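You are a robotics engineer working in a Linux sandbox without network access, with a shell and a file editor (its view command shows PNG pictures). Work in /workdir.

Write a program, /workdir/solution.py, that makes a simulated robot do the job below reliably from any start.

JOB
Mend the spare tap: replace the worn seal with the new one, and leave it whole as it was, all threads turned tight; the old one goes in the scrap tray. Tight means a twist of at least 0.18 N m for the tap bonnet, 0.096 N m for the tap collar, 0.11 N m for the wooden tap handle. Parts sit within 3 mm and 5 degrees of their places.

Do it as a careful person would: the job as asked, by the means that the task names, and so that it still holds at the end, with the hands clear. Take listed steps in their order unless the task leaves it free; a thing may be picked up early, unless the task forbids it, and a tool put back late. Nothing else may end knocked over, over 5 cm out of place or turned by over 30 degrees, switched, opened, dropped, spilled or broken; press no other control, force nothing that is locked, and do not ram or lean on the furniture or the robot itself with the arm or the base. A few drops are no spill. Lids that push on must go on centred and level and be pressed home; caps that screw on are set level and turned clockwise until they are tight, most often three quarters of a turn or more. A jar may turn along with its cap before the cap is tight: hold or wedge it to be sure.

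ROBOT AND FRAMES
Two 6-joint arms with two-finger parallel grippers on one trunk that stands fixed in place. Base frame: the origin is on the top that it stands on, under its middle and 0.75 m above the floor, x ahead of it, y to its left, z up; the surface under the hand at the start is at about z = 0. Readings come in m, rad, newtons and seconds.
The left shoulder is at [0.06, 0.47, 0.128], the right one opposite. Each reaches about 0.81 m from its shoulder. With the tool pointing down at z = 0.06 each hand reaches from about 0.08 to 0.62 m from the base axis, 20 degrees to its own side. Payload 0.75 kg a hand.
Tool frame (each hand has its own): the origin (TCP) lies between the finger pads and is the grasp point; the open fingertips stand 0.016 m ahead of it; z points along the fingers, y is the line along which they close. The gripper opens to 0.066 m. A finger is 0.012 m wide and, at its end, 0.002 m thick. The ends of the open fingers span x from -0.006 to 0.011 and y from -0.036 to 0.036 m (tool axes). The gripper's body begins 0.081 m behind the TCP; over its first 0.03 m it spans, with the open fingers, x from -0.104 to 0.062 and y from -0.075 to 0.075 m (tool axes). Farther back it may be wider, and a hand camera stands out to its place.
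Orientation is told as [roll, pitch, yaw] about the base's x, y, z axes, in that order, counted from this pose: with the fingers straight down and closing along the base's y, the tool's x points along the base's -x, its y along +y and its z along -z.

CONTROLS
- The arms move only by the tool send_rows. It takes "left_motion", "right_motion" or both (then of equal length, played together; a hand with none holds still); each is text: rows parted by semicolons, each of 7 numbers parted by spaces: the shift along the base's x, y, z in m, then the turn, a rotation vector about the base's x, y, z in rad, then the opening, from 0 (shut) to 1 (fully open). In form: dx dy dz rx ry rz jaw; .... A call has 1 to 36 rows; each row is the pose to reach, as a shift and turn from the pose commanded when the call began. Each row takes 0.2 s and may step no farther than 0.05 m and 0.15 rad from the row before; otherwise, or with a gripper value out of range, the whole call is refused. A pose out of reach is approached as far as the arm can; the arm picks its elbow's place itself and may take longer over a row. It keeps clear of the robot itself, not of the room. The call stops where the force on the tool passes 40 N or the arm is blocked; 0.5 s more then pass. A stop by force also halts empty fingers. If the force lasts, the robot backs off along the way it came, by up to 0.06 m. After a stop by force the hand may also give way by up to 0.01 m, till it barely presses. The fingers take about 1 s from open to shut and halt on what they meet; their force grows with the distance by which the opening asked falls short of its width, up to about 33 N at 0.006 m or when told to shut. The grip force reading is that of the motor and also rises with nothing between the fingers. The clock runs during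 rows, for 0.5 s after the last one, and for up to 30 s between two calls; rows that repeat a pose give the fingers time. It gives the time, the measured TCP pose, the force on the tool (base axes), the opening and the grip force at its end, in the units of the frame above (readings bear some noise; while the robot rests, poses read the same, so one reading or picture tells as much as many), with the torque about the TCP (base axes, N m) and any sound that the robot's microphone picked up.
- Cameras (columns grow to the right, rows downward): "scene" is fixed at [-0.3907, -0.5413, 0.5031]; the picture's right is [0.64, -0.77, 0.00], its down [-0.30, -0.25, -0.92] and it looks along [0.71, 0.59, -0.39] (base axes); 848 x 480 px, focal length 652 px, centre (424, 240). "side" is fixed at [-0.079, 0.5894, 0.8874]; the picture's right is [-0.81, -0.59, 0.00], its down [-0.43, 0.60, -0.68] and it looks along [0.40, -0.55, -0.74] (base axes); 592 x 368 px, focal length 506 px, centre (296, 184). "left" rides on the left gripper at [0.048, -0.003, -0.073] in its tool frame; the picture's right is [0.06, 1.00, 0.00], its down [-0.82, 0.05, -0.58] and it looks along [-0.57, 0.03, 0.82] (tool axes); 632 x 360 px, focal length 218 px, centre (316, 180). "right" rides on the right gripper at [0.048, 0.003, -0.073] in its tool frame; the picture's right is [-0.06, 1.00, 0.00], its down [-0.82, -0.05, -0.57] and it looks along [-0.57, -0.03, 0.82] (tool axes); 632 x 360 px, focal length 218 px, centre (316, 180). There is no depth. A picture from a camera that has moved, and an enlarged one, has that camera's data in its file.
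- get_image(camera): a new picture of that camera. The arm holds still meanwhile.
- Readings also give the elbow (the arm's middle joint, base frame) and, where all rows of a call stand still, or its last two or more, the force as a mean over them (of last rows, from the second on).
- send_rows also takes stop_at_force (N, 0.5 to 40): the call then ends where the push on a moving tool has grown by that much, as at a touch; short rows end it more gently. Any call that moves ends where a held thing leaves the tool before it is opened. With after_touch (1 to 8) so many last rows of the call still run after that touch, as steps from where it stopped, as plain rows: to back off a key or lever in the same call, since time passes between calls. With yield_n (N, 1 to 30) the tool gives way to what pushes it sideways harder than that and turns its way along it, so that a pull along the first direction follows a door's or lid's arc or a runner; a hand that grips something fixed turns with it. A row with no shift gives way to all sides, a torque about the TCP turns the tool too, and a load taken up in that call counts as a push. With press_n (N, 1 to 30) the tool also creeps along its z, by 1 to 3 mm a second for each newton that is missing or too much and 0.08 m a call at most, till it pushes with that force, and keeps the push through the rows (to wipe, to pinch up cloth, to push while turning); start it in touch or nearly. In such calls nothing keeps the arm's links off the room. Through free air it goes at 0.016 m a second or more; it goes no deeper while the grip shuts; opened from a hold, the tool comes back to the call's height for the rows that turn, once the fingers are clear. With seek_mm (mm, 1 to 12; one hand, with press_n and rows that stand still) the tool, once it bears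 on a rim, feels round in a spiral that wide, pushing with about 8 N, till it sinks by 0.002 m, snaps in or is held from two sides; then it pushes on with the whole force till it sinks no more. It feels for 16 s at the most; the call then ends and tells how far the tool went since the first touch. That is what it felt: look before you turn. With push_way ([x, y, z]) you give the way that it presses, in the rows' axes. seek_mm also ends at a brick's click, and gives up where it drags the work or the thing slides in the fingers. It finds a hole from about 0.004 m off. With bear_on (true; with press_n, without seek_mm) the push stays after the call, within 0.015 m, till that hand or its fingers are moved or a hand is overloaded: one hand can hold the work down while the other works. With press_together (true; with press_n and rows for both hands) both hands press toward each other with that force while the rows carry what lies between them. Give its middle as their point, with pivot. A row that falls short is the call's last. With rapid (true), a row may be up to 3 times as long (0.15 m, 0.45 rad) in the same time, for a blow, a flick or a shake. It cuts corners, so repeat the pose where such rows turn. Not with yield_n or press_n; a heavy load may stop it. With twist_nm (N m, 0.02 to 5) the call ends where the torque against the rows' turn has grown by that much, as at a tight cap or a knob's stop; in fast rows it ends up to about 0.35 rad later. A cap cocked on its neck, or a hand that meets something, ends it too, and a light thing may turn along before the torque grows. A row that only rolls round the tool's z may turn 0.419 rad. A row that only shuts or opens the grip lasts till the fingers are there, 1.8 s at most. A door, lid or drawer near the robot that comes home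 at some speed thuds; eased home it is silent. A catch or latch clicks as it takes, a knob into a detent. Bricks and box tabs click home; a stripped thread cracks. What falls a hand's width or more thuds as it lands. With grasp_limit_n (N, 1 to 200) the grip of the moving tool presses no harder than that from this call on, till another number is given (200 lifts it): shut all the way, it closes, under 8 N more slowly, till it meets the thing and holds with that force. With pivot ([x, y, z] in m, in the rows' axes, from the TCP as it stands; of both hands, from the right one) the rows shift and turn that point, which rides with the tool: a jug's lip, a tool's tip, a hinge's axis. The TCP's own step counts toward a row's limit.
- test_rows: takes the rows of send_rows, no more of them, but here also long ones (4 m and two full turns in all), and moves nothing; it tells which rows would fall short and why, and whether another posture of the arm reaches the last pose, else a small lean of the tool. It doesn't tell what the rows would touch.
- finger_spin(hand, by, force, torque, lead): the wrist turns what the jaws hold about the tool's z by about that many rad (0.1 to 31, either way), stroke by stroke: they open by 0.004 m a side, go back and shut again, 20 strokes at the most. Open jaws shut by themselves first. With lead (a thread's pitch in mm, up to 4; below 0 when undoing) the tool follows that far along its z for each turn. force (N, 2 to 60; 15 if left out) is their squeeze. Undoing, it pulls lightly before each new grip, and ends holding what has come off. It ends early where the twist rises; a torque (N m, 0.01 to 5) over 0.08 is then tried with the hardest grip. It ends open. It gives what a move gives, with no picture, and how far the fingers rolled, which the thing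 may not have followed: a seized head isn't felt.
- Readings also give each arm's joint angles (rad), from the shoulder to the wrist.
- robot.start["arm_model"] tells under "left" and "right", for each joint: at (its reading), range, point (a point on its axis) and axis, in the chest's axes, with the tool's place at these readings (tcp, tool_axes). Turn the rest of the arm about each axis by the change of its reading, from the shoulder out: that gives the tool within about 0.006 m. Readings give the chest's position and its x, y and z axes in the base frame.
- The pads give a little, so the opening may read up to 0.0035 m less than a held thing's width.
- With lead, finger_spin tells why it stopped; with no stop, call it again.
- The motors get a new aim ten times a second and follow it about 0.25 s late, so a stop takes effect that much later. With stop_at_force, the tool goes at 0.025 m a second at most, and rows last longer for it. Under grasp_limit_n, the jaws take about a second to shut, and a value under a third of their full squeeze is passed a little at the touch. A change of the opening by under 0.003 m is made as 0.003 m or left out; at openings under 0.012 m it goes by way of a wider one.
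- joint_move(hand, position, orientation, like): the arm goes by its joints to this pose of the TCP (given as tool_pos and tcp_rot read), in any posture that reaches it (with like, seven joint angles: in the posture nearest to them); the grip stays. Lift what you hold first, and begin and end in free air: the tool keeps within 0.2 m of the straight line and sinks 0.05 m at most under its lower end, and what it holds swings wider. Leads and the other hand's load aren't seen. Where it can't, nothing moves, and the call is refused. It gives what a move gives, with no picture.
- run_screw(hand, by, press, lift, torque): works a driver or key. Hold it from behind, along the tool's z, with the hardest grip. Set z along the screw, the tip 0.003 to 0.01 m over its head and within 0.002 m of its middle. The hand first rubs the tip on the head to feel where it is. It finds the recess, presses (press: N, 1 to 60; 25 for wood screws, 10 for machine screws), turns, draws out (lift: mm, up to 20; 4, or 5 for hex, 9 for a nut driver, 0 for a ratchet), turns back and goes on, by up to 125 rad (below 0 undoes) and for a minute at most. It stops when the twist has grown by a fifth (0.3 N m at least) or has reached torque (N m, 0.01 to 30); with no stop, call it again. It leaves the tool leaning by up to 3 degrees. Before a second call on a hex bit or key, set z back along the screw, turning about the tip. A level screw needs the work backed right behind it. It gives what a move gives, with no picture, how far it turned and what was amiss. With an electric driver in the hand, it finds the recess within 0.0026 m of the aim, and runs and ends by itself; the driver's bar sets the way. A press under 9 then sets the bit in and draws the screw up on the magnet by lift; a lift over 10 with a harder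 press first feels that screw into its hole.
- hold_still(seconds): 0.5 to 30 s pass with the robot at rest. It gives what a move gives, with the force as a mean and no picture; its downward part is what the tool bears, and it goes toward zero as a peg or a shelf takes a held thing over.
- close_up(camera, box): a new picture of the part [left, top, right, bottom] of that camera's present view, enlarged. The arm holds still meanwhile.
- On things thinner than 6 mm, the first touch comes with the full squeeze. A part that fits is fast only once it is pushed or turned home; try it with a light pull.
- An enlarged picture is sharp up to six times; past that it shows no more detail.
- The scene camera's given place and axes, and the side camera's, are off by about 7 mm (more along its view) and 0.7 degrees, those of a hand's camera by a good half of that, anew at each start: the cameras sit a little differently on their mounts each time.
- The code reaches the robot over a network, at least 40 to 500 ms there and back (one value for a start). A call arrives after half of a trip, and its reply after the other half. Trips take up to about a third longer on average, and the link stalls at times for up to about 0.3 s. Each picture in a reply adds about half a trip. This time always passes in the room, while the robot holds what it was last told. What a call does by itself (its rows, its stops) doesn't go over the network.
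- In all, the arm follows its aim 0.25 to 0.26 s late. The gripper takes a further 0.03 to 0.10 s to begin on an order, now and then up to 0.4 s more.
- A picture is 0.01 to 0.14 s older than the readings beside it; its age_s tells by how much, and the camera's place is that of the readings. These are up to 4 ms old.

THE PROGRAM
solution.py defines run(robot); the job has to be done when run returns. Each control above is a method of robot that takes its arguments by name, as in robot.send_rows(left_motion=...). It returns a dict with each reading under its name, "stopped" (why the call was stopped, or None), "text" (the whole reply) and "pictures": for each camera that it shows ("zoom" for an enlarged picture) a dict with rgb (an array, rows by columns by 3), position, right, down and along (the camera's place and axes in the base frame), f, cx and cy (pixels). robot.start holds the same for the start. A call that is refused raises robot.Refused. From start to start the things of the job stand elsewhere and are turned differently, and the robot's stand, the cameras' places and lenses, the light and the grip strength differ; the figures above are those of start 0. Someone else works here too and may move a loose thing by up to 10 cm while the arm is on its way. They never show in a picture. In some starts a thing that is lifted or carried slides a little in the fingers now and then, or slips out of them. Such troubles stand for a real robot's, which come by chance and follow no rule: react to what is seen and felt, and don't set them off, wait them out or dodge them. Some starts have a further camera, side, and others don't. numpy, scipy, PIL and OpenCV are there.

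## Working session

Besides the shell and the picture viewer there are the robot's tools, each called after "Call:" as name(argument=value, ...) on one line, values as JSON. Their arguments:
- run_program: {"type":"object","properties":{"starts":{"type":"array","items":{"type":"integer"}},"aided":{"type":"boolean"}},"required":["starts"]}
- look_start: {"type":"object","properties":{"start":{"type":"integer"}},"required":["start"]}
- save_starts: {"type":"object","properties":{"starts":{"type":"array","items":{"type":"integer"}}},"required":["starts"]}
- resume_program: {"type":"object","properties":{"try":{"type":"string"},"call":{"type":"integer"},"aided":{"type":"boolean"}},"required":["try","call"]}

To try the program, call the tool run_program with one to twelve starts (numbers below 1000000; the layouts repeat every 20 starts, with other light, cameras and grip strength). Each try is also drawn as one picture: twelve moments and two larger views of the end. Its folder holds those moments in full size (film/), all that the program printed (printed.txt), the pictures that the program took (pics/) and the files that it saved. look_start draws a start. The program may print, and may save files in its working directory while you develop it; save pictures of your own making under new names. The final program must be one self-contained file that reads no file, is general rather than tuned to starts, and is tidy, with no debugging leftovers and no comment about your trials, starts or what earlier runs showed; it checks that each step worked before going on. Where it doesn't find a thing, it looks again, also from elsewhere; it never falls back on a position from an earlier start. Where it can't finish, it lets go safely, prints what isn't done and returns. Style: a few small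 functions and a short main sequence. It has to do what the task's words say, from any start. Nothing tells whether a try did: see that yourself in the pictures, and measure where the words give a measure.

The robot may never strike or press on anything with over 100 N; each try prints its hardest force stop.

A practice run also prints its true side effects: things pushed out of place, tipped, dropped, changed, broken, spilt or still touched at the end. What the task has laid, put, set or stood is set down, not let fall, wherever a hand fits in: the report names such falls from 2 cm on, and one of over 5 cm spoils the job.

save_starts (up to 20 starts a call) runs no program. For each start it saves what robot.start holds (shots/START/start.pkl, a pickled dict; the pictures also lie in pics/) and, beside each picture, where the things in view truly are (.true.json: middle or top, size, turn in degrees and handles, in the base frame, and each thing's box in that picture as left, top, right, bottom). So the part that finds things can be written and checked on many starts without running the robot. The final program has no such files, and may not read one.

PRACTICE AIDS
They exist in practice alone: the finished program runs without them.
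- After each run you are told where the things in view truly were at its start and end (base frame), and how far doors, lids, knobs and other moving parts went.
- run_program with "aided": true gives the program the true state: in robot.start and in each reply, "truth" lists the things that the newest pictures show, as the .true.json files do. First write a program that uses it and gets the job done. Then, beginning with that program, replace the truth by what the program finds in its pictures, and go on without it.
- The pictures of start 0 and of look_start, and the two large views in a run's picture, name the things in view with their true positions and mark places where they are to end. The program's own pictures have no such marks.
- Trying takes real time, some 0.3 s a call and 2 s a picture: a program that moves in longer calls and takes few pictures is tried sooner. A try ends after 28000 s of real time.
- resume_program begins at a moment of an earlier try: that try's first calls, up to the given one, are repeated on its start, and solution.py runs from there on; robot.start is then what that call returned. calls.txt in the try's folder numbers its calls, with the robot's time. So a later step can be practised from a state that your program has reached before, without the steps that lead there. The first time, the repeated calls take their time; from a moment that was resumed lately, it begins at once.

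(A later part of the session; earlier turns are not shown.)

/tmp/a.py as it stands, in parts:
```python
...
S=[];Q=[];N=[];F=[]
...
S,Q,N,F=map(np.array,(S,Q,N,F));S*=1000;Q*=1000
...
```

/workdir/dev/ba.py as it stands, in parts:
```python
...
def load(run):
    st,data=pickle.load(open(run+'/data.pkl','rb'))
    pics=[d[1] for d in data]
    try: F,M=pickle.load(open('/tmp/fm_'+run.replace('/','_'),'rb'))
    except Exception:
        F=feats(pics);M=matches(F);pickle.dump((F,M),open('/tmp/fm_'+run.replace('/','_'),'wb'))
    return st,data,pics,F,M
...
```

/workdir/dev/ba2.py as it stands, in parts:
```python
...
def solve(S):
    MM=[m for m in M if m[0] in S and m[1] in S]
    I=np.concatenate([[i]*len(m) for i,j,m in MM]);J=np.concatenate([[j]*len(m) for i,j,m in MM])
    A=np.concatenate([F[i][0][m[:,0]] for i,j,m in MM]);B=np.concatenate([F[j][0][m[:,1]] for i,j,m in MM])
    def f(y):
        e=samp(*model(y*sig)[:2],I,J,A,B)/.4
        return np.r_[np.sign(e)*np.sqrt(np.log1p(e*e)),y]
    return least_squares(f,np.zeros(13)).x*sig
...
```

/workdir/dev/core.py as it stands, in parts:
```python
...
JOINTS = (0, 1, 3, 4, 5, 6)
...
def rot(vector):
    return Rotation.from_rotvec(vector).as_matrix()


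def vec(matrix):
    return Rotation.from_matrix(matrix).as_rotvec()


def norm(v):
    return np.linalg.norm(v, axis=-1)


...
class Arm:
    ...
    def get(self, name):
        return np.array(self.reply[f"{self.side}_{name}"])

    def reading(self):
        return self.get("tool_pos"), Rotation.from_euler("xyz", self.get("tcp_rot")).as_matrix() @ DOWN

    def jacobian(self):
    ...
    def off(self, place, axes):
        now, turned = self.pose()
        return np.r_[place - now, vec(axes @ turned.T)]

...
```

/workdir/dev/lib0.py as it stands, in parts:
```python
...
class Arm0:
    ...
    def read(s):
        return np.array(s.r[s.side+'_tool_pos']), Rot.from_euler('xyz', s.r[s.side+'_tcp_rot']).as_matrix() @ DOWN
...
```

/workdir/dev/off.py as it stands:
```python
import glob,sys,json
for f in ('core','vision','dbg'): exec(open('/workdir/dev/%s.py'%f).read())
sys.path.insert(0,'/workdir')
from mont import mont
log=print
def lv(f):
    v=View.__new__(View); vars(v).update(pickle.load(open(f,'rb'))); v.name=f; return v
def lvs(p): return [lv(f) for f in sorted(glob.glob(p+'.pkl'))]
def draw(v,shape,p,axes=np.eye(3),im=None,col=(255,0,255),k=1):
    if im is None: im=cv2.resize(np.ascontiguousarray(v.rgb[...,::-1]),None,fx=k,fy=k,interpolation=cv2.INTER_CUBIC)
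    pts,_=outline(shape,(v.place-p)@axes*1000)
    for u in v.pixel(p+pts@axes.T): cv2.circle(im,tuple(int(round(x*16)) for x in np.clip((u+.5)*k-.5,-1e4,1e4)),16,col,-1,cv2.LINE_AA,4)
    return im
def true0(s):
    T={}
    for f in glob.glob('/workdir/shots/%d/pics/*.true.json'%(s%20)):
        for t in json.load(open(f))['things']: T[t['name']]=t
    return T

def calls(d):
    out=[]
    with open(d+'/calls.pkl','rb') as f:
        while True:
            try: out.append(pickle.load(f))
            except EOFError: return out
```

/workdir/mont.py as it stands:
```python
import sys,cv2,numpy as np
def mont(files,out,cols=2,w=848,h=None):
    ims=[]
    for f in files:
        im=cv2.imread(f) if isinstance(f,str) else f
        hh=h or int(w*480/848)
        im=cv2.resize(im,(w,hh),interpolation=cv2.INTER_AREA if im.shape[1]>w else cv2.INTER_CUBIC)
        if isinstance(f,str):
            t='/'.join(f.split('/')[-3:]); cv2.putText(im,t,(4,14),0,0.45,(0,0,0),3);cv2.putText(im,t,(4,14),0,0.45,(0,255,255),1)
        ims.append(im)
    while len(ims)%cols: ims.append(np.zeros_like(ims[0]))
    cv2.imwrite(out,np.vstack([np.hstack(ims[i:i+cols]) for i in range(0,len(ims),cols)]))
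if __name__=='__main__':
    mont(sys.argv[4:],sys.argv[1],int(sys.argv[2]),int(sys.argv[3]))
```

View /tmp/m.png

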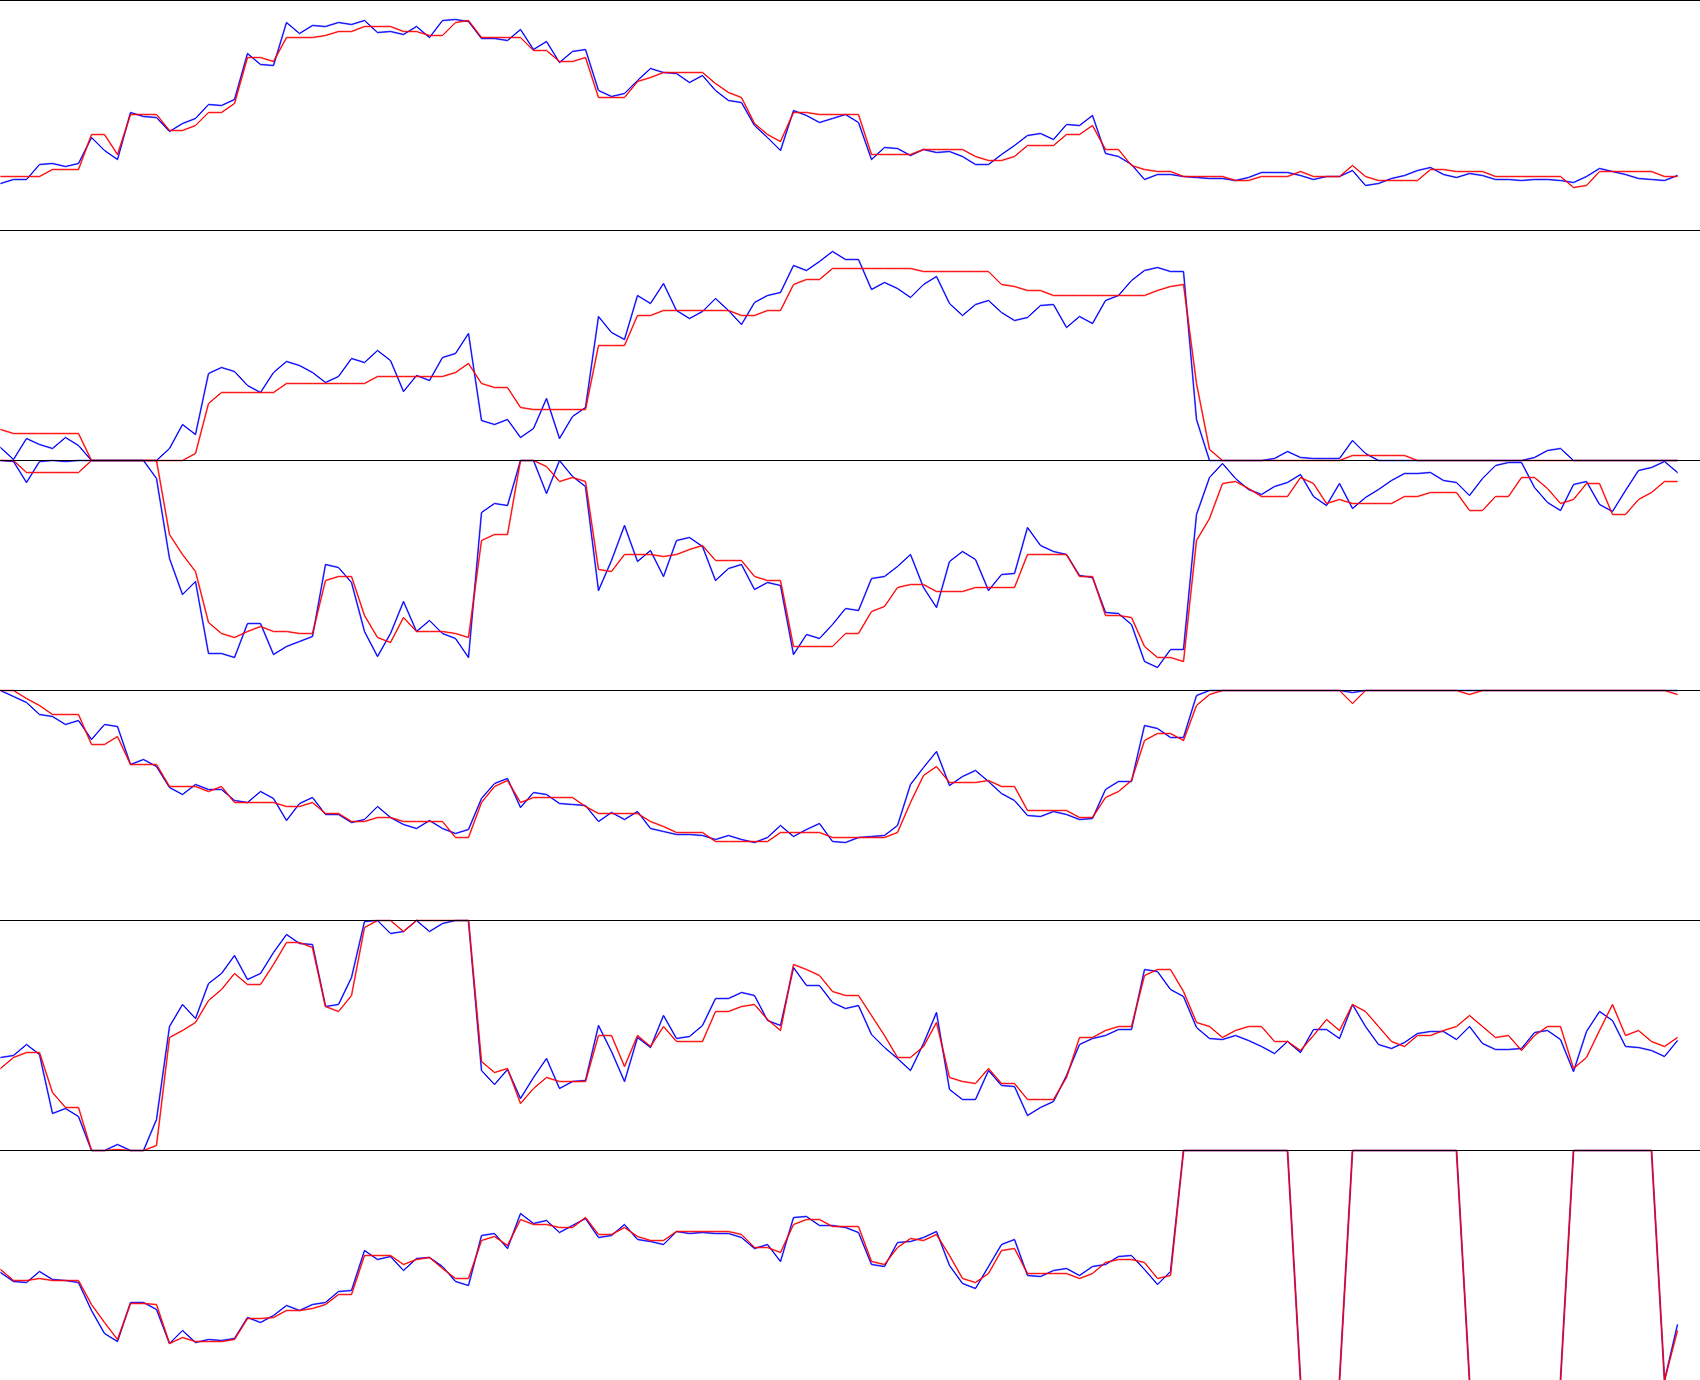

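```bash
cd /workdir; cat >> /tmp/a.py <<'E'
print('----')
dq=np.diff(Q,axis=0)[:90];s=S[1:91]
for j in range(6):
    up=dq[:,j]>1.5;dn=dq[:,j]<-1.5;st=abs(dq[:,j])<=1.5
    b=(np.median(s[up,j])+np.median(s[dn,j]))/2
    print('joint',j,'b %.1f'%b,'lag %.1f'%(np.median(s[up,j])-b),'sd %.1f %.1f'%(s[up,j].std(),s[dn,j].std()),'stuck range',(s[st,j].min()-b).round(1),(s[st,j].max()-b).round(1))
    m=up|dn;o=np.argsort(abs(dq[m,j]))
    print('    step/lag',' '.join('%d/%d'%(abs(a),round(c)) for a,c in zip(dq[m,j][o],((s[m,j]-b)*np.sign(dq[m,j]))[o])))
print((J[:3]*1).round(3))
E
python3 /tmp/a.py | sed -n '/----/,$p'
```

```text
----
joint 0 b 3.3 lag 2.2 sd 2.0 1.7 stuck range -8.0 6.3
    step/lag 2/3 2/2 2/3 2/2 2/2 2/2 2/-1 2/3 2/3 2/3 2/2 2/-1 2/5 2/4 3/2 3/5 3/4 4/4 4/4 4/1 5/2 5/4 5/1 5/4 5/4 6/0 6/1 6/3 7/0 7/1 7/0 8/1 9/3 11/2 11/6 12/1 13/0 16/-2 18/1 18/-2 18/3 21/1
joint 1 b -18.1 lag 11.3 sd 3.2 4.4 stuck range -19.0 13.8
    step/lag 2/10 2/10 2/16 2/11 2/5 2/8 2/3 2/13 2/3 2/12 2/8 3/9 3/13 4/15 4/11 5/19 5/9 5/10 5/12 6/11 9/12 9/16 12/10 14/10 16/15 23/15 29/15
joint 2 b -7.0 lag 7.5 sd 5.1 6.0 stuck range -9.7 17.8
    step/lag 2/5 2/11 2/1 2/10 2/-2 2/9 2/-3 2/3 2/3 2/0 2/-1 2/12 2/13 2/1 2/5 3/3 3/17 3/14 3/8 5/5 5/10 6/11 6/0 7/10 7/-10 7/5 7/6 7/2 8/5 8/13 9/19 9/13 9/9 10/0 10/9 10/15 11/7 13/7 14/5 15/12 18/-1 18/8 23/14 24/7 28/10 30/4 38/7 40/10 42/11 44/12
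joint 3 b -0.9 lag 2.3 sd 2.5 2.0 stuck range -7.2 8.2
    step/lag 2/1 2/7 2/-2 2/4 2/0 2/2 2/1 2/2 2/3 2/3 3/5 3/0 3/2 3/5 3/4 3/2 3/3 3/1 4/2 4/0 4/1 4/4 4/2 4/5 4/1 4/3 4/6 5/-2 5/3 5/2 7/0 7/-1 7/3 7/1 9/3 10/1 10/4 11/3 12/3 13/1 14/7 14/-2 16/1 18/6
joint 4 b 0.6 lag 3.4 sd 3.9 4.2 stuck range -9.8 7.2
    step/lag 2/3 2/-7 2/-3 2/-1 2/7 2/-1 2/6 2/4 2/6 2/8 2/-2 2/9 3/5 3/-3 3/11 3/-2 4/1 5/7 5/6 5/-2 5/1 5/1 5/8 5/4 5/0 5/-2 6/0 7/1 7/4 7/8 7/8 7/5 7/1 7/8 7/-1 7/-1 7/1 9/4 9/9 9/5 9/-2 9/6 10/1 10/4 10/0 10/1 10/7 11/4 12/2 14/8 14/-1 14/5 14/11 16/-2 18/-4 18/10 21/4 23/2 25/6 27/0 30/-1 31/3 31/2 49/4 65/4
joint 5 b 4.7 lag 3.0 sd 2.9 3.5 stuck range -7.0 4.9
    step/lag 2/7 2/0 2/3 2/0 2/0 2/-3 2/8 3/6 3/3 3/4 3/8 3/3 3/3 4/3 4/1 4/2 4/1 4/6 5/0 5/1 5/-2 5/6 5/3 5/9 6/2 6/6 7/2 7/0 7/4 9/3 9/6 9/3 9/-3 9/7 9/0 10/-1 10/2 10/4 11/-3 11/2 11/-1 13/1 16/7 17/3 17/2 17/5 18/11 21/0 21/10 23/5 23/6 24/7 25/3 26/5 28/7 35/4 36/1 38/4 39/4 39/1
[[-0.383  0.029 -0.076 -0.185 -0.074  0.   ]
 [ 0.158  0.073 -0.189  0.074 -0.185 -0.   ]
 [ 0.    -0.415 -0.297 -0.004  0.003  0.   ]]
```

```bash
cd /workdir; cat >> /tmp/a.py <<'E'
print('====')
for j in range(6):
    m=abs(dq[:,j])>2.5
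    oth=[k for k in range(6) if k!=j]
    for name,X in (('plain',np.zeros((90,0))),('step',dq[:,[j]]),('others',s[:,oth]),('q',Q[1:91,:5]-Q[1:91,:5].mean(0)),('time',np.arange(90)[:,None]),('N',(N[1:91]*np.sign(dq[:,j]))[:,None])):
        A=np.c_[np.sign(dq[:,j]),np.ones(90),X][m];w=np.linalg.lstsq(A,s[m,j],rcond=None)[0]
        print(j,m.sum(),name,w.round(2),'res %.1f'%np.sqrt(((s[m,j]-A@w)**2).sum()/(m.sum()-len(w))))
np.set_printoptions(precision=0)
for k in range(20,60): print(N[k+1],np.diff(Q+S,axis=0)[k],dq[k],s[k])
E
python3 /tmp/a.py | sed -n '/====/,$p'
```

```text
====
0 28 plain [1.95 3.3 ] res 2.1
0 28 step [ 3.44  3.39 -0.17] res 1.9
0 28 others [ 1.18 -0.57 -0.08 -0.13 -0.6  -0.05  0.13] res 1.2
0 28 q [ 1.76  3.54  0.03  0.01 -0.01  0.04  0.  ] res 2.2
0 28 time [2.03 2.84 0.01] res 2.1
0 28 N [ 3.15  3.12 -0.43] res 2.0
1 16 plain [ 12.69 -18.17] res 3.0
1 16 step [ 11.8  -18.23   0.1 ] res 3.0
1 16 others [ 10.06 -19.16  -0.67  -0.32  -0.44   0.28  -0.01] res 1.4
1 16 q [ 11.94 -19.06  -0.05  -0.1   -0.05  -0.18  -0.03] res 3.2
1 16 time [ 12.67 -16.86  -0.04] res 3.0
1 16 N [ 14.84 -18.56  -0.75] res 2.9
2 35 plain [ 8.35 -5.47] res 5.5
2 35 step [ 7.72 -5.55  0.04] res 5.5
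2 35 others [ 3.91 -9.   -0.08 -0.21 -0.1  -0.99 -0.  ] res 1.9
2 35 q [ 7.82 -5.04  0.05  0.13  0.09  0.07  0.03] res 5.3
2 35 time [ 8.2  -8.39  0.07] res 5.2
2 35 N [12.74 -4.96 -1.51] res 5.1
3 34 plain [ 2.39 -0.71] res 2.2
3 34 step [ 2.32 -0.72  0.01] res 2.2
3 34 others [ 2.06  0.11 -0.21 -0.01 -0.    0.09 -0.11] res 2.2
3 34 q [ 2.59 -0.41 -0.03 -0.02  0.01 -0.06  0.02] res 2.3
3 34 time [ 2.37 -0.79  0.  ] res 2.2
3 34 N [ 3.84 -0.78 -0.53] res 2.1
4 53 plain [3.06 0.59] res 3.9
4 53 step [2.94 0.59 0.01] res 3.9
4 53 others [-1.92 -6.4   0.17 -0.08 -0.73  0.09  0.06] res 2.3
4 53 q [ 3.05  0.5   0.01 -0.08 -0.03 -0.08 -0.03] res 3.5
4 53 time [ 2.96  3.22 -0.06] res 3.6
4 53 N [ 4.42  0.59 -0.5 ] res 3.8
5 53 plain [3.25 4.27] res 3.1
5 53 step [2.71 4.25 0.04] res 3.1
5 53 others [ 2.85 -0.29  0.37 -0.09 -0.23 -0.28 -0.17] res 2.5
5 53 q [ 3.35  4.34 -0.03 -0.01  0.05 -0.05  0.06] res 3.1
5 53 time [ 3.25  4.45 -0.  ] res 3.1
5 53 N [ 3.63  4.19 -0.16] res 3.1
4 [ -1.   9. -14.  -3.  10.   8.] [-2.  0. -2.  0.  9.  1.] [  1.  -8. -18.  -0.   6.   7.]
1 [ 19.   5.   3. -10.   8.   9.] [11.  4.  0. -2. 10.  7.] [  9.  -7. -15.  -8.   4.   9.]
4 [-5. -2.  2.  8. -4. -4.] [ 0.  0. -1.  0.  0.  0.] [  5.  -9. -11.  -1.  -0.   4.]
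1 [ 4. -3.  2.  2. -1.  6.] [ 0.  0.  0.  2. -2.  2.] [  8. -12.  -9.  -0.   1.   8.]
4 [ -1.  -5.  33.  -8. -28.   3.] [  1.   0.  24.  -5. -27.   4.] [  7. -17.   0.  -3.   0.   6.]
1 [ 2.  3. -2.  0.  1. 11.] [ 2.  0.  2.  0. -2. 10.] [  7. -14.  -4.  -3.   3.   7.]
4 [-1.  8. -7. -3. 12.  1.] [ 0.  0.  0. -4.  7.  0.] [  6.  -6. -10.  -2.   8.   8.]
1 [  2.  -2. -22.   1.  25.  40.] [  2.   0. -18.   0.  31.  39.] [  5.  -7. -15.  -1.   3.   9.]
4 [ -5.   5. -11.   6.   7.  -9.] [  0.   3. -10.   2.   5.   0.] [ -0.  -5. -16.   3.   4.   0.]
1 [  0.  -4.  10.  -5. -12.   3.] [ 0.  0. -2.  0. -1.  0.] [ 0. -9. -4. -2. -7.  3.]
4 [ -1. -14.  15.  -3.   1. -14.] [-2.  0. 11. -2. -6. -9.] [  1. -24.  -0.  -3.   0.  -2.]
1 [  3.   7. -13.  -2.   7.  12.] [ 0.  0. -6.  0.  9.  5.] [  5. -16.  -7.  -5.  -2.   5.]
4 [-5. -3.  5.  4. -7.  1.] [-2.  0.  0.  0. -2.  2.] [  2. -19.  -3.  -1.  -7.   5.]
1 [  8.  11.  -6.  -4.   4. -10.] [  0.   0.   0.   0.  -1. -11.] [10. -8. -9. -5. -2.  6.]
4 [  0.   2.  -2.  -2.   5. -15.] [  6.   2.  -1.  -7.   0. -10.] [  4.  -8. -10.  -0.   3.   1.]
1 [-1.  9. -8.  2. -1. -3.] [ 1.  4. -2.  0.  0.  0.] [  2.  -3. -16.   2.   2.  -2.]
4 [ -8. -40.  66.  14. -71.  49.] [ -8.  -9.  44.  16. -65.  38.] [  2. -34.   5.  -0.  -4.   9.]
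1 [ 0. -2.  4.  7. -7.  3.] [ 0. -2.  3.  7. -5.  4.] [  2. -34.   7.  -0.  -5.   8.]
4 [ -1.   2.  -1.   2.   7. -15.] [ 0.  0.  0.  3.  2. -9.] [  1. -31.   6.  -1.  -0.   2.]
1 [  5.  -8.  33. -13. -13.  34.] [  0.  -9.  38. -10. -16.  26.] [  6. -31.   0.  -5.   2.  10.]
4 [ -9.   4.  -8.   7.   9. -10.] [-6. -1.  2.  2.  7. -5.] [  3. -26.  -9.   0.   5.   5.]
1 [  3.  14. -20.  -1.   9.   4.] [ 0.  0. -9.  0.  5.  0.] [  7. -12. -20.  -1.   9.   9.]
4 [ -9. -18.  16.  -4. -14. -13.] [-5.  0. -7.  0. -2. -3.] [  3. -30.   3.  -4.  -3.  -1.]
1 [ 5. 10. -9. -1.  3.  7.] [0. 0. 2. 0. 0. 0.] [  7. -20.  -7.  -5.   0.   6.]
4 [ 1.  4. -4. -0.  0.  7.] [ 2.  0. -2. -4.  0. 10.] [  6. -16. -10.  -2.   1.   4.]
1 [-19.  41. -47.  -7.  25. -19.] [-18.  29. -40.  -3.  21. -17.] [  6.  -4. -17.  -6.   5.   1.]
4 [ -3.  -7.  14.   4. -12.   2.] [ 0.  0. -1.  0.  0.  0.] [  3. -11.  -2.  -2.  -7.   3.]
1 [  1.  -3.  16.  -3. -14.  11.] [  0.   0.   8.   0. -14.   7.] [  4. -14.   6.  -5.  -7.   7.]
4 [  6.  20. -16.   4.  20. -14.] [ 7. 14.  0.  0. 14. -9.] [  3.  -8. -11.  -1.  -1.   2.]
1 [ 5. -4.  5. -8. -5. -2.] [ 2.  0.  0. -4. -5. -4.] [  7. -12.  -6.  -5.  -0.   4.]
4 [ -2.   9. -12.  -1.  14.  -3.] [ 2.  2. -1. -2.  9.  0.] [  3.  -5. -17.  -4.   5.   1.]
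1 [ -0. -12.  16.  -1. -10.  13.] [ 0.  0.  1. -3. -7.  9.] [  3. -17.  -1.  -3.   2.   5.]
4 [-4. -4.  1. -0.  1. -2.] [0. 0. 2. 0. 0. 0.] [ -2. -21.  -2.  -3.   2.   3.]
1 [ 4.  3. -4. -1.  5.  1.] [0. 0. 2. 0. 0. 0.] [  2. -17.  -8.  -3.   8.   3.]
4 [ -7.   6. -16.  -1.  12.  -1.] [-5.  0. -7. -4. 14.  0.] [ -0. -12. -17.  -1.   6.   2.]
1 [-5. -5.  6.  2.  0. -0.] [-4.  0.  0.  0.  0.  0.] [ -1. -17. -11.   1.   6.   2.]
4 [-1. -6.  1. -2.  3. -4.] [-2. -2.  0.  0.  2. -3.] [  0. -21.  -9.  -1.   7.   1.]
1 [-10.  10. -11.  -1.  -2. -11.] [-12.   0.  -7.   0.   1. -13.] [  2. -11. -13.  -2.   4.   4.]
4 [ -5.   3.   3.   2. -11.   4.] [-5.  2. -2.  0. -7.  0.] [  1. -10.  -8.   0.   0.   7.]
1 [ -6.   1.  -1.   5.  -2. -17.] [-3.  0.  0.  4. -5. -5.] [ -1.  -9. -10.   1.   3.  -5.]
```

```bash
cd /workdir; cat > /tmp/a.py <<'E'
exec(open('/workdir/dev/off.py').read())
C=calls('runs/013_start0')
d=pickle.load(open('runs/012_start0/cp_washer.pkl','rb'))[0]
arm=Arm.__new__(Arm);vars(arm).update(d)
cp,cR=arm.reading()
cR=rot(np.cross(cR[:,2],arm.aim))@cR
S=[];Q=[];N=[];F=[];W=[]
for n,k,kw,r in C:
    rows=[np.array(x.split(),float) for x in kw['right_motion'].split(';')]
    cp=cp+rows[-1][:3];cR=rot(rows[-1][3:6])@cR
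    arm.reply=r;p,R=arm.reading();J=arm.jacobian()
    s=np.linalg.solve(J[:3,:3],cp-p);W.append(vec(cR@R.T))
    S.append(s);Q.append(arm.get('joint angles')[list(JOINTS)]);N.append(len(rows));F.append(np.r_[arm.get('force'),arm.get('torque')])
S,Q,N,F,W=map(np.array,(S,Q,N,F,W));S*=1000;Q*=1000;W*=1000
dq=np.diff(Q,axis=0)[:128];s=S[1:129]
for j in range(3):
    up=dq[:,j]>2.5;dn=dq[:,j]<-2.5;st=abs(dq[:,j])<=1.5
    b=(np.median(s[up,j])+np.median(s[dn,j]))/2
    print('joint',j,'b %.1f'%b,'lag %.1f'%(np.median(s[up,j])-b),'sd %.1f %.1f'%(s[up,j].std(),s[dn,j].std()),'stuck range',(s[st,j].min()-b).round(1),(s[st,j].max()-b).round(1))
    m=up|dn;o=np.argsort(abs(dq[m,j]))
    print('    step/lag',' '.join('%d/%d'%(abs(a),round(c)) for a,c in zip(dq[m,j][o],((s[m,j]-b)*np.sign(dq[m,j]))[o])))
A=np.c_[S[1:129],np.ones(128)]
for k in range(3):
    w=np.linalg.lstsq(A,F[1:129,k],rcond=None)[0];print(k,w.round(3),'sd',F[1:129,k].std().round(2),'res',(F[1:129,k]-A@w).std().round(2))
t=F[:,:3]@J[:3,:3]
for j in range(3):
    a=np.polyfit(S[1:129,j],t[1:129,j],1);print('kp',-a[0]*1000,'zero',-a[1]/a[0],'res mrad',(t[1:129,j]-np.polyval(a,S[1:129,j])).std()/-a[0])
np.set_printoptions(precision=0)
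for k in range(88,141): print(C[k][0],N[k],S[k],(Q[k]-Q[k-1])[:5],W[k],(t[k]*10))
E
python3 /tmp/a.py
```

```text
joint 0 b 2.5 lag 1.4 sd 1.5 1.5 stuck range -5.6 5.6
    step/lag 3/1 3/3 3/2 4/1 4/4 4/3 5/2 5/3 5/1 5/3 5/3 5/3 5/-2 5/-1 5/2 6/-1 6/1 6/3 6/2 7/1 7/0 7/1 8/0 9/1 11/1 11/3 12/2 13/0 16/-1 18/0 18/3 18/0 21/1
joint 1 b -19.7 lag 11.9 sd 3.4 1.7 stuck range -12.9 15.6
    step/lag 3/11 3/12 4/11 4/15 4/1 4/9 5/10 5/11 5/13 5/7 5/14 6/9 6/12 6/10 9/12 9/12 12/12 14/9 14/12 16/12 23/12 29/13 30/13 45/12
joint 2 b -5.5 lag 6.3 sd 2.6 3.3 stuck range -7.6 11.0
    step/lag 3/10 3/3 3/5 3/8 3/7 3/10 3/6 3/7 4/8 5/10 5/7 5/3 5/6 6/5 6/3 6/8 7/-6 7/3 7/5 7/7 7/5 7/8 7/10 7/3 8/5 8/5 8/-1 9/6 9/7 9/6 9/8 9/11 9/-1 10/13 10/5 10/6 10/7 11/6 13/6 14/6 14/5 15/5 16/7 18/7 18/2 23/10 24/5 28/6 30/6 38/8 40/8 42/9 44/8 55/8
0 [ 0.023 -0.043  0.158  0.115] sd 1.37 res 0.7
1 [ 0.026 -0.13   0.361 -0.182] sd 3.16 res 1.15
2 [-0.02   0.048  0.249  1.861] sd 1.5 res 0.86
kp 2.7972867296763506 zero 5.979928161167761 res mrad 87.57466732337842
kp 2.914772344558789 zero 47.14422755765656 res mrad 152.98628068311913
kp 166.80841014168317 zero -5.040577910333579 res mrad 2.857284382697313
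382 1 [  0.  -7. -12.] [ -2.   0. -13.  18.  23.] [18. -2.  1.] [ 1.  7. 18.]
383 4 [  2.  -5. -13.] [-1.  2. -5.  3.  3.] [18. -7.  3.] [ 0.  2. 14.]
384 1 [ -0.  -5. -11.] [0. 2. 0. 0. 0.] [ 20. -13.  -6.] [ 1.  2. 13.]
385 6 [  2. -10.  -4.] [ -2.   1.  -2.  -3. -10.] [ 14.  -7. -12.] [1. 2. 7.]
386 2 [  3. -32.   3.] [  0. -45.  55.  16. -14.] [ 30. -10.   1.] [ -1.  -3. -16.]
387 1 [  5. -32.   7.] [  0. -30.  10.   5.  -2.] [30. -6.  4.] [  3.   4. -11.]
388 1 [  3. -29.   1.] [  0. -14.  16.   7.  -5.] [27. -7. -4.] [  2.   1. -13.]
389 1 [  3. -18.  -8.] [-2.  0.  1.  0.  3.] [ 25. -10.  -3.] [3. 8. 9.]
390 1 [  4. -11. -13.] [ 0.  0. -3. -2.  2.] [ 26. -11.  -2.] [-1.  6. 12.]
391 1 [  4.  -6. -13.] [ 2.  0. -4.  0.  0.] [ 24. -11.  -2.] [-0.  5. 15.]
392 1 [ 4. -4. -7.] [ 0.  0.  0.  0. -7.] [13. -7. -3.] [-3. -7. -2.]
393 1 [ 4. -4. -1.] [ 0.  0.  0. -3.  0.] [ 4. -3. -3.] [ 0. -3. -3.]
394 13 [  2. -10.  -7.] [ 2.  4.  9.  1. -4.] [17. -5. -0.] [-2.  1.  3.]
395 1 [  2. -13. -11.] [-2.  0. -3.  2.  7.] [21. -7. -2.] [ 4.  8. 15.]
396 1 [  2.  -9. -12.] [ 0.  0. -9.  0.  7.] [ 22. -10.  -5.] [-4.  7. 15.]
397 1 [  2. -10.  -3.] [ 0.  1.  2.  0. -5.] [14. -8. -0.] [-3. -5. -7.]
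398 13 [  2. -10. -10.] [ 5.  6. -2. -9. 12.] [19. -5. -7.] [ 3. -4.  4.]
399 1 [ -0. -12. -10.] [-5.  0.  0. 11. -3.] [26. -8.  0.] [-2.  1. -0.]
400 1 [  1. -17.  -7.] [-2.  0.  0.  0. -7.] [ 27. -12.  -3.] [ 1. -0. -2.]
401 1 [  5. -24.   1.] [ 0.  0.  0. -5. -7.] [25. -8. -4.] [ -1.  -1. -11.]
402 1 [  6. -32.   5.] [ 0.  0.  3.  3. -2.] [25. -7. -6.] [  1.   1. -13.]
403 1 [  8. -32.   4.] [ 0. -6.  0.  0.  5.] [ 25. -10.  -7.] [  3.   3. -11.]
404 1 [  4. -32.   3.] [ 5.  0.  2. -2.  0.] [26. -9.  0.] [ -3.  -1. -12.]
405 1 [  2. -31.  -2.] [0. 0. 0. 0. 2.] [ 33. -10.  -3.] [-0.  7. -3.]
406 1 [  2. -28.  -8.] [-1. -1.  0.  0.  2.] [ 39. -12.  -3.] [ 2.  2. -4.]
407 13 [  3. -23.  -4.] [ 0. -2. -8. -3.  5.] [ 30. -10.   4.] [-1.  3. -3.]
408 1 [  1. -15.   1.] [ 0.  0.  0.  3. -5.] [18. -8. -2.] [-2. -1. -4.]
409 1 [  1. -13.   3.] [-2.  0.  6. -1. -5.] [14. -6. -2.] [-1.  0. -2.]
410 1 [  2. -10.   4.] [0. 0. 0. 0. 1.] [11. -3.  3.] [ 5. -5. -5.]
411 1 [  2. -12.   0.] [ 0.  0.  9.  0. -7.] [11. -2. -2.] [-4. -2. -0.]
412 1 [  2.  -9. -11.] [0. 0. 0. 0. 7.] [19. -5. -5.] [ 4.  8. 15.]
413 1 [  1.  -7. -15.] [ 0.  2. -5.  3.  4.] [ 21. -10.  -4.] [ 5.  3. 11.]
414 1 [ -0.  -4. -15.] [ 0.  1. -7. -2.  0.] [ 22. -11.  -4.] [ 0.  6. 16.]
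415 13 [  5. -19.  -2.] [ -5.   4.   2.   0. -19.] [20. -9. -3.] [-2. -1. -2.]
416 1 [  7. -31.   2.] [1. 0. 7. 0. 5.] [18. -6.  1.] [ -1.   1. -15.]
417 1 [  5. -32. -10.] [ 6.  0.  0.  0. 12.] [ 34. -12.   3.] [1. 8. 2.]
418 1 [  3. -28. -12.] [  0.   0. -14.   0.  12.] [ 42. -16.   2.] [2. 7. 7.]
419 1 [  2. -27.  -0.] [  0.  -5.   0.   0. -14.] [ 30. -11.   2.] [ -1.  -2. -15.]
420 1 [  1. -24.  -0.] [ 0. -2.  7.  0.  2.] [29. -9.  1.] [-2.  3. -2.]
421 1 [  1. -21.   1.] [ 0.  0.  3.  0. -5.] [22. -6.  1.] [ -3.  -2. -13.]
422 13 [  1. -21.  -2.] [-2. -2.  5.  0. -2.] [25. -9.  4.] [ -4.  -4. -10.]
423 7 [  3. -19.  -5.] [ 0.  0.  0. -3.  4.] [23. -9. -7.] [1. 2. 0.]
424 11 [  3. -55. -20.] [0. 0. 0. 0. 1.] [ 25. -10.  -5.] [-1. -2. -0.]
425 11 [  3. -21.  -4.] [ 0.  0.  2.  0. -5.] [21. -8. -5.] [-2.  0.  3.]
426 4 [  3. -23.  -7.] [0. 0. 0. 3. 0.] [22. -6. -4.] [3. 6. 5.]
427 4 [  1. -22. -11.] [ 0.  0. -2.  4.  7.] [25. -7. -7.] [-2.  9. 12.]
428 4 [  0. -20.  -6.] [ 0.  0.  0.  0. -9.] [17. -6. -3.] [-1.  1. -5.]
429 4 [ -2. -17.  -6.] [-2.  0.  0.  0.  0.] [15. -5.  3.] [3. 4. 6.]
430 4 [  2. -15. -10.] [-5.  0. -5.  9. 11.] [21. -8. -2.] [ 3.  7. 15.]
431 4 [  2. -14.  -9.] [  0.   4. -14.  -6.  12.] [17. -9.  2.] [ 3.  7. 16.]
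432 4 [  2. -16.  -8.] [ 0.  3. -3.  0.  5.] [20. -3. -7.] [ 3.  1. 13.]
433 4 [  3. -15.  -9.] [ 0.  0. -2.  0.  2.] [15. -8. -3.] [-2. -0.  8.]
434 4 [  3. -15.  -8.] [ 5.  7.  0. -1.  0.] [17. -7.  2.] [ 2.  5. 14.]
```

```bash
cd /workdir
python3 - <<'E'
exec(open('/workdir/dev/off.py').read())
for s in range(20):
    T=true0(s);tap=np.array(T['spare tap stand']['centre']);tr=np.array(T['tap scrap'].get('top') or T['tap scrap'].get('centre'));se=np.array(T['new seal']['centre']);lf=T['spare tap leaflet']
    st=pickle.load(open('shots/%d/start.pkl'%s,'rb'))
    print(s,'tap',tap[:2],T['spare tap stand']['yaw'],'dL %.3f dR %.3f'%(norm(tap[:2]-[.06,.47]),norm(tap[:2]-[.06,-.47])),'tray',tr[:2],'dL %.2f'%norm(tr[:2]-[.06,.47]),'seal',se[:2],'dR %.2f'%norm(se[:2]-[.06,-.47]),'leaf',lf['centre'][:2],lf['yaw'],'L',np.round(st['left_tool_pos'],2),'R',np.round(st['right_tool_pos'],2))
C=calls('runs/013_start0')
for n,k,kw,r in C[::-1]:
    if r.get('truth'): print(r['truth']);break
print(json.load(open(glob.glob('shots/0/pics/*scene*.true.json')[0])))
E
for f in runs/012_start0/v03[58]*.pkl; do :; done; python3 - <<'E'
import cv2,numpy as np
a=[cv2.imread('/workdir/runs/012_start0/'+f) for f in('v036_spy_washer.jpg','v038_washer.jpg','v037_spy_washer.jpg')]
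print([x.shape for x in a])
cv2.imwrite('/tmp/m.jpg',np.hstack([cv2.resize(a[0][40:400,300:560],None,fx=3,fy=3,interpolation=cv2.INTER_CUBIC),cv2.resize(a[1][0:270,200:500],None,fx=4,fy=4,interpolation=cv2.INTER_CUBIC)]))
E
```

```text
0 tap [ 0.217 -0.089] -87.0 dL 0.581 dR 0.412 tray [0.232 0.118] dL 0.39 seal [ 0.195 -0.315] dR 0.21 leaf [0.49, -0.146] -100.0 L [0.4  0.47 0.27] R [ 0.35 -0.31  0.28]
1 tap [ 0.236 -0.078] -50.0 dL 0.576 dR 0.430 tray [0.31  0.179] dL 0.38 seal [ 0.248 -0.35 ] dR 0.22 leaf [0.596, -0.097] -99.0 L [0.27 0.1  0.31] R [ 0.32 -0.15  0.28]
2 tap [ 0.267 -0.079] -142.0 dL 0.587 dR 0.442 tray [0.336 0.186] dL 0.40 seal [ 0.248 -0.35 ] dR 0.22 leaf [0.595, -0.159] -96.0 L [0.33 0.12 0.27] R [ 0.31 -0.17  0.28]
3 tap [ 0.187 -0.081] -109.0 dL 0.565 dR 0.409 tray [0.211 0.135] dL 0.37 seal [ 0.182 -0.358] dR 0.17 leaf [0.497, -0.053] -91.0 L [0.29 0.05 0.28] R [ 0.28 -0.21  0.32]
4 tap [ 0.167 -0.066] -55.0 dL 0.547 dR 0.418 tray [0.131 0.139] dL 0.34 seal [ 0.095 -0.314] dR 0.16 leaf [0.393, -0.054] -88.0 L [0.29 0.04 0.27] R [ 0.29 -0.2   0.28]
5 tap [ 0.201 -0.041] -64.0 dL 0.530 dR 0.452 tray [0.227 0.261] dL 0.27 seal [ 0.179 -0.232] dR 0.27 leaf [0.494, 0.072] -99.0 L [0.32 0.14 0.28] R [ 0.28 -0.08  0.27]
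6 tap [ 0.268 -0.088] -127.0 dL 0.596 dR 0.435 tray [0.226 0.129] dL 0.38 seal [ 0.2   -0.313] dR 0.21 leaf [0.495, -0.084] -91.0 L [0.28 0.06 0.27] R [ 0.31 -0.17  0.28]
7 tap [ 0.142 -0.001] -90.0 dL 0.478 dR 0.476 tray [0.209 0.236] dL 0.28 seal [ 0.134 -0.312] dR 0.17 leaf [0.439, -0.124] -101.0 L [0.32 0.27 0.3 ] R [ 0.28 -0.05  0.27]
8 tap [ 0.213 -0.068] -142.0 dL 0.559 dR 0.430 tray [0.29  0.241] dL 0.32 seal [ 0.234 -0.266] dR 0.27 leaf [0.545, -0.105] -78.0 L [0.27 0.09 0.27] R [ 0.3  -0.18  0.28]
9 tap [ 0.209 -0.052] -114.0 dL 0.543 dR 0.444 tray [0.311 0.203] dL 0.37 seal [ 0.245 -0.299] dR 0.25 leaf [0.542, -0.006] -94.0 L [0.26 0.12 0.31] R [ 0.26 -0.12  0.31]
10 tap [ 0.303 -0.091] -54.0 dL 0.611 dR 0.450 tray [0.354 0.15 ] dL 0.43 seal [ 0.257 -0.341] dR 0.24 leaf [0.598, -0.002] -81.0 L [0.28 0.05 0.27] R [ 0.3  -0.19  0.3 ]
11 tap [ 0.149 -0.143] -93.0 dL 0.619 dR 0.339 tray [0.248 0.179] dL 0.35 seal [ 0.161 -0.322] dR 0.18 leaf [0.492, -0.091] -83.0 L [0.4  0.47 0.3 ] R [ 0.36 -0.38  0.31]
12 tap [ 0.178 -0.075] -102.0 dL 0.558 dR 0.412 tray [0.173 0.116] dL 0.37 seal [ 0.143 -0.247] dR 0.24 leaf [0.446, 0.074] -72.0 L [0.29 0.03 0.27] R [ 0.32 -0.27  0.28]
13 tap [ 0.173 -0.086] -58.0 dL 0.567 dR 0.400 tray [0.27  0.178] dL 0.36 seal [ 0.178 -0.29 ] dR 0.22 leaf [0.497, -0.128] -89.0 L [0.28 0.07 0.27] R [ 0.28 -0.21  0.31]
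14 tap [ 0.325 -0.018] -145.0 dL 0.555 dR 0.524 tray [0.306 0.22 ] dL 0.35 seal [ 0.298 -0.221] dR 0.34 leaf [0.593, -0.049] -82.0 L [0.33 0.13 0.27] R [ 0.28 -0.08  0.27]
15 tap [ 0.171 -0.034] -70.0 dL 0.516 dR 0.450 tray [0.301 0.153] dL 0.40 seal [ 0.224 -0.272] dR 0.26 leaf [0.544, -0.052] -91.0 L [0.31 0.16 0.28] R [ 0.26 -0.13  0.31]
16 tap [ 0.248 -0.088] -63.0 dL 0.589 dR 0.426 tray [0.288 0.144] dL 0.40 seal [ 0.203 -0.287] dR 0.23 leaf [0.542, -0.028] -97.0 L [0.27 0.09 0.28] R [ 0.3  -0.19  0.3 ]
17 tap [ 0.18 -0.02] -121.0 dL 0.504 dR 0.466 tray [0.198 0.193] dL 0.31 seal [ 0.11  -0.302] dR 0.18 leaf [0.448, 0.051] -79.0 L [0.31 0.17 0.31] R [ 0.28 -0.07  0.27]
18 tap [ 0.244 -0.142] -69.0 dL 0.639 dR 0.376 tray [0.347 0.106] dL 0.46 seal [ 0.269 -0.36 ] dR 0.24 leaf [0.591, -0.112] -78.0 L [0.29 0.03 0.28] R [ 0.28 -0.22  0.31]
19 tap [ 0.346 -0.071] -36.0 dL 0.612 dR 0.491 tray [0.318 0.133] dL 0.42 seal [ 0.293 -0.306] dR 0.28 leaf [0.597, -0.063] -84.0 L [0.28 0.08 0.27] R [ 0.31 -0.16  0.28]
[{'name': 'spare tap stand', 'centre': [0.208, -0.097, 0.076], 'size': [0.16, 0.15, 0.152], 'yaw': -80.0, 'tilt': 0, 'foot_top_z': [0.0, 0.152]}, {'name': 'new seal', 'centre': [0.195, -0.315, 0.027], 'size': [0.023, 0.022, 0.006], 'yaw': -108.0, 'tilt': 0, 'foot_top_z': [0.024, 0.03]}, {'name': 'friction washer', 'centre': [0.209, -0.097, 0.121], 'size': [0.023, 0.022, 0.006], 'yaw': 56.0, 'tilt': 0, 'foot_top_z': [0.118, 0.124]}, {'name': 'tap bonnet', 'centre': [0.298, -0.452, 0.011], 'size': [0.034, 0.032, 0.022], 'yaw': 140.0, 'tilt': 0, 'foot_top_z': [0.0, 0.022]}, {'name': 'wooden tap handle', 'centre': [0.381, -0.522, 0.047], 'size': [0.03, 0.03, 0.093], 'yaw': -42.0, 'tilt': 0, 'foot_top_z': [0.0, 0.093]}, {'name': 'worn seal', 'centre': [0.208, -0.097, 0.115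], 'size': [0.023, 0.022, 0.006], 'yaw': 55.0, 'tilt': 0, 'foot_top_z': [0.112, 0.118]}, {'name': 'tap scrap', 'top': [0.232, 0.118, 0.004], 'size': [0.124, 0.094], 'yaw': -73.0}, {'name': 'scrap tray', 'centre': [0.232, 0.118, 0.013], 'size': [0.13, 0.1, 0.026], 'yaw': -73.0, 'tilt': 0, 'foot_top_z': [0.0, 0.026]}, {'name': 'seal board', 'centre': [0.195, -0.315, 0.017], 'size': [0.1, 0.08, 0.033], 'yaw': -108.0, 'tilt': 0, 'foot_top_z': [0.0, 0.033]}, {'name': 'spare tap leaflet', 'centre': [0.524, -0.139, 0.133], 'size': [0.42, 0.193, 0.265], 'yaw': -93.0, 'tilt': 0, 'foot_top_z': [0.0, 0.265]}]
{'time_s': 0.0, 'things': [{'name': 'spare tap stand', 'centre': [0.217, -0.089, 0.076], 'size': [0.16, 0.15, 0.152], 'yaw': -87.0, 'tilt': 0, 'foot_top_z': [0.0, 0.152], 'box': [374, 265, 530, 398]}, {'name': 'new seal', 'centre': [0.195, -0.315, 0.027], 'size': [0.023, 0.022, 0.006], 'yaw': -108.0, 'tilt': 0, 'foot_top_z': [0.024, 0.03], 'box': [590, 401, 612, 418]}, {'name': 'tap bonnet', 'centre': [0.217, -0.089, 0.117], 'size': [0.034, 0.032, 0.022], 'yaw': -87.0, 'tilt': 0, 'foot_top_z': [0.106, 0.128], 'box': [441, 265, 467, 289]}, {'name': 'tap collar', 'centre': [0.217, -0.089, 0.14], 'size': [0.024, 0.023, 0.012], 'yaw': -87.0, 'tilt': 0, 'foot_top_z': [0.134, 0.146], 'box': [445, 254, 463, 268]}, {'name': 'wooden tap handle', 'centre': [0.217, -0.089, 0.193], 'size': [0.03, 0.03, 0.093], 'yaw': -87.0, 'tilt': 0, 'foot_top_z': [0.146, 0.239], 'box': [442, 185, 466, 259]}, {'name': 'tap scrap', 'top': [0.232, 0.118, 0.004], 'size': [0.124, 0.094], 'yaw': -73.0}, {'name': 'spare tap leaflet', 'centre': [0.49, -0.146, 0.133], 'size': [0.42, 0.193, 0.265], 'yaw': -100.0, 'tilt': 0, 'foot_top_z': [0.0, 0.265], 'box': [461, 103, 760, 370]}, {'name': 'seal board', 'centre':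 [0.195, -0.315, 0.017], 'size': [0.1, 0.08, 0.033], 'yaw': -108.0, 'tilt': 0, 'foot_top_z': [0.0, 0.033], 'box': [543, 390, 654, 468]}]}
[(480, 848, 3), (360, 632, 3), (368, 592, 3)]
```

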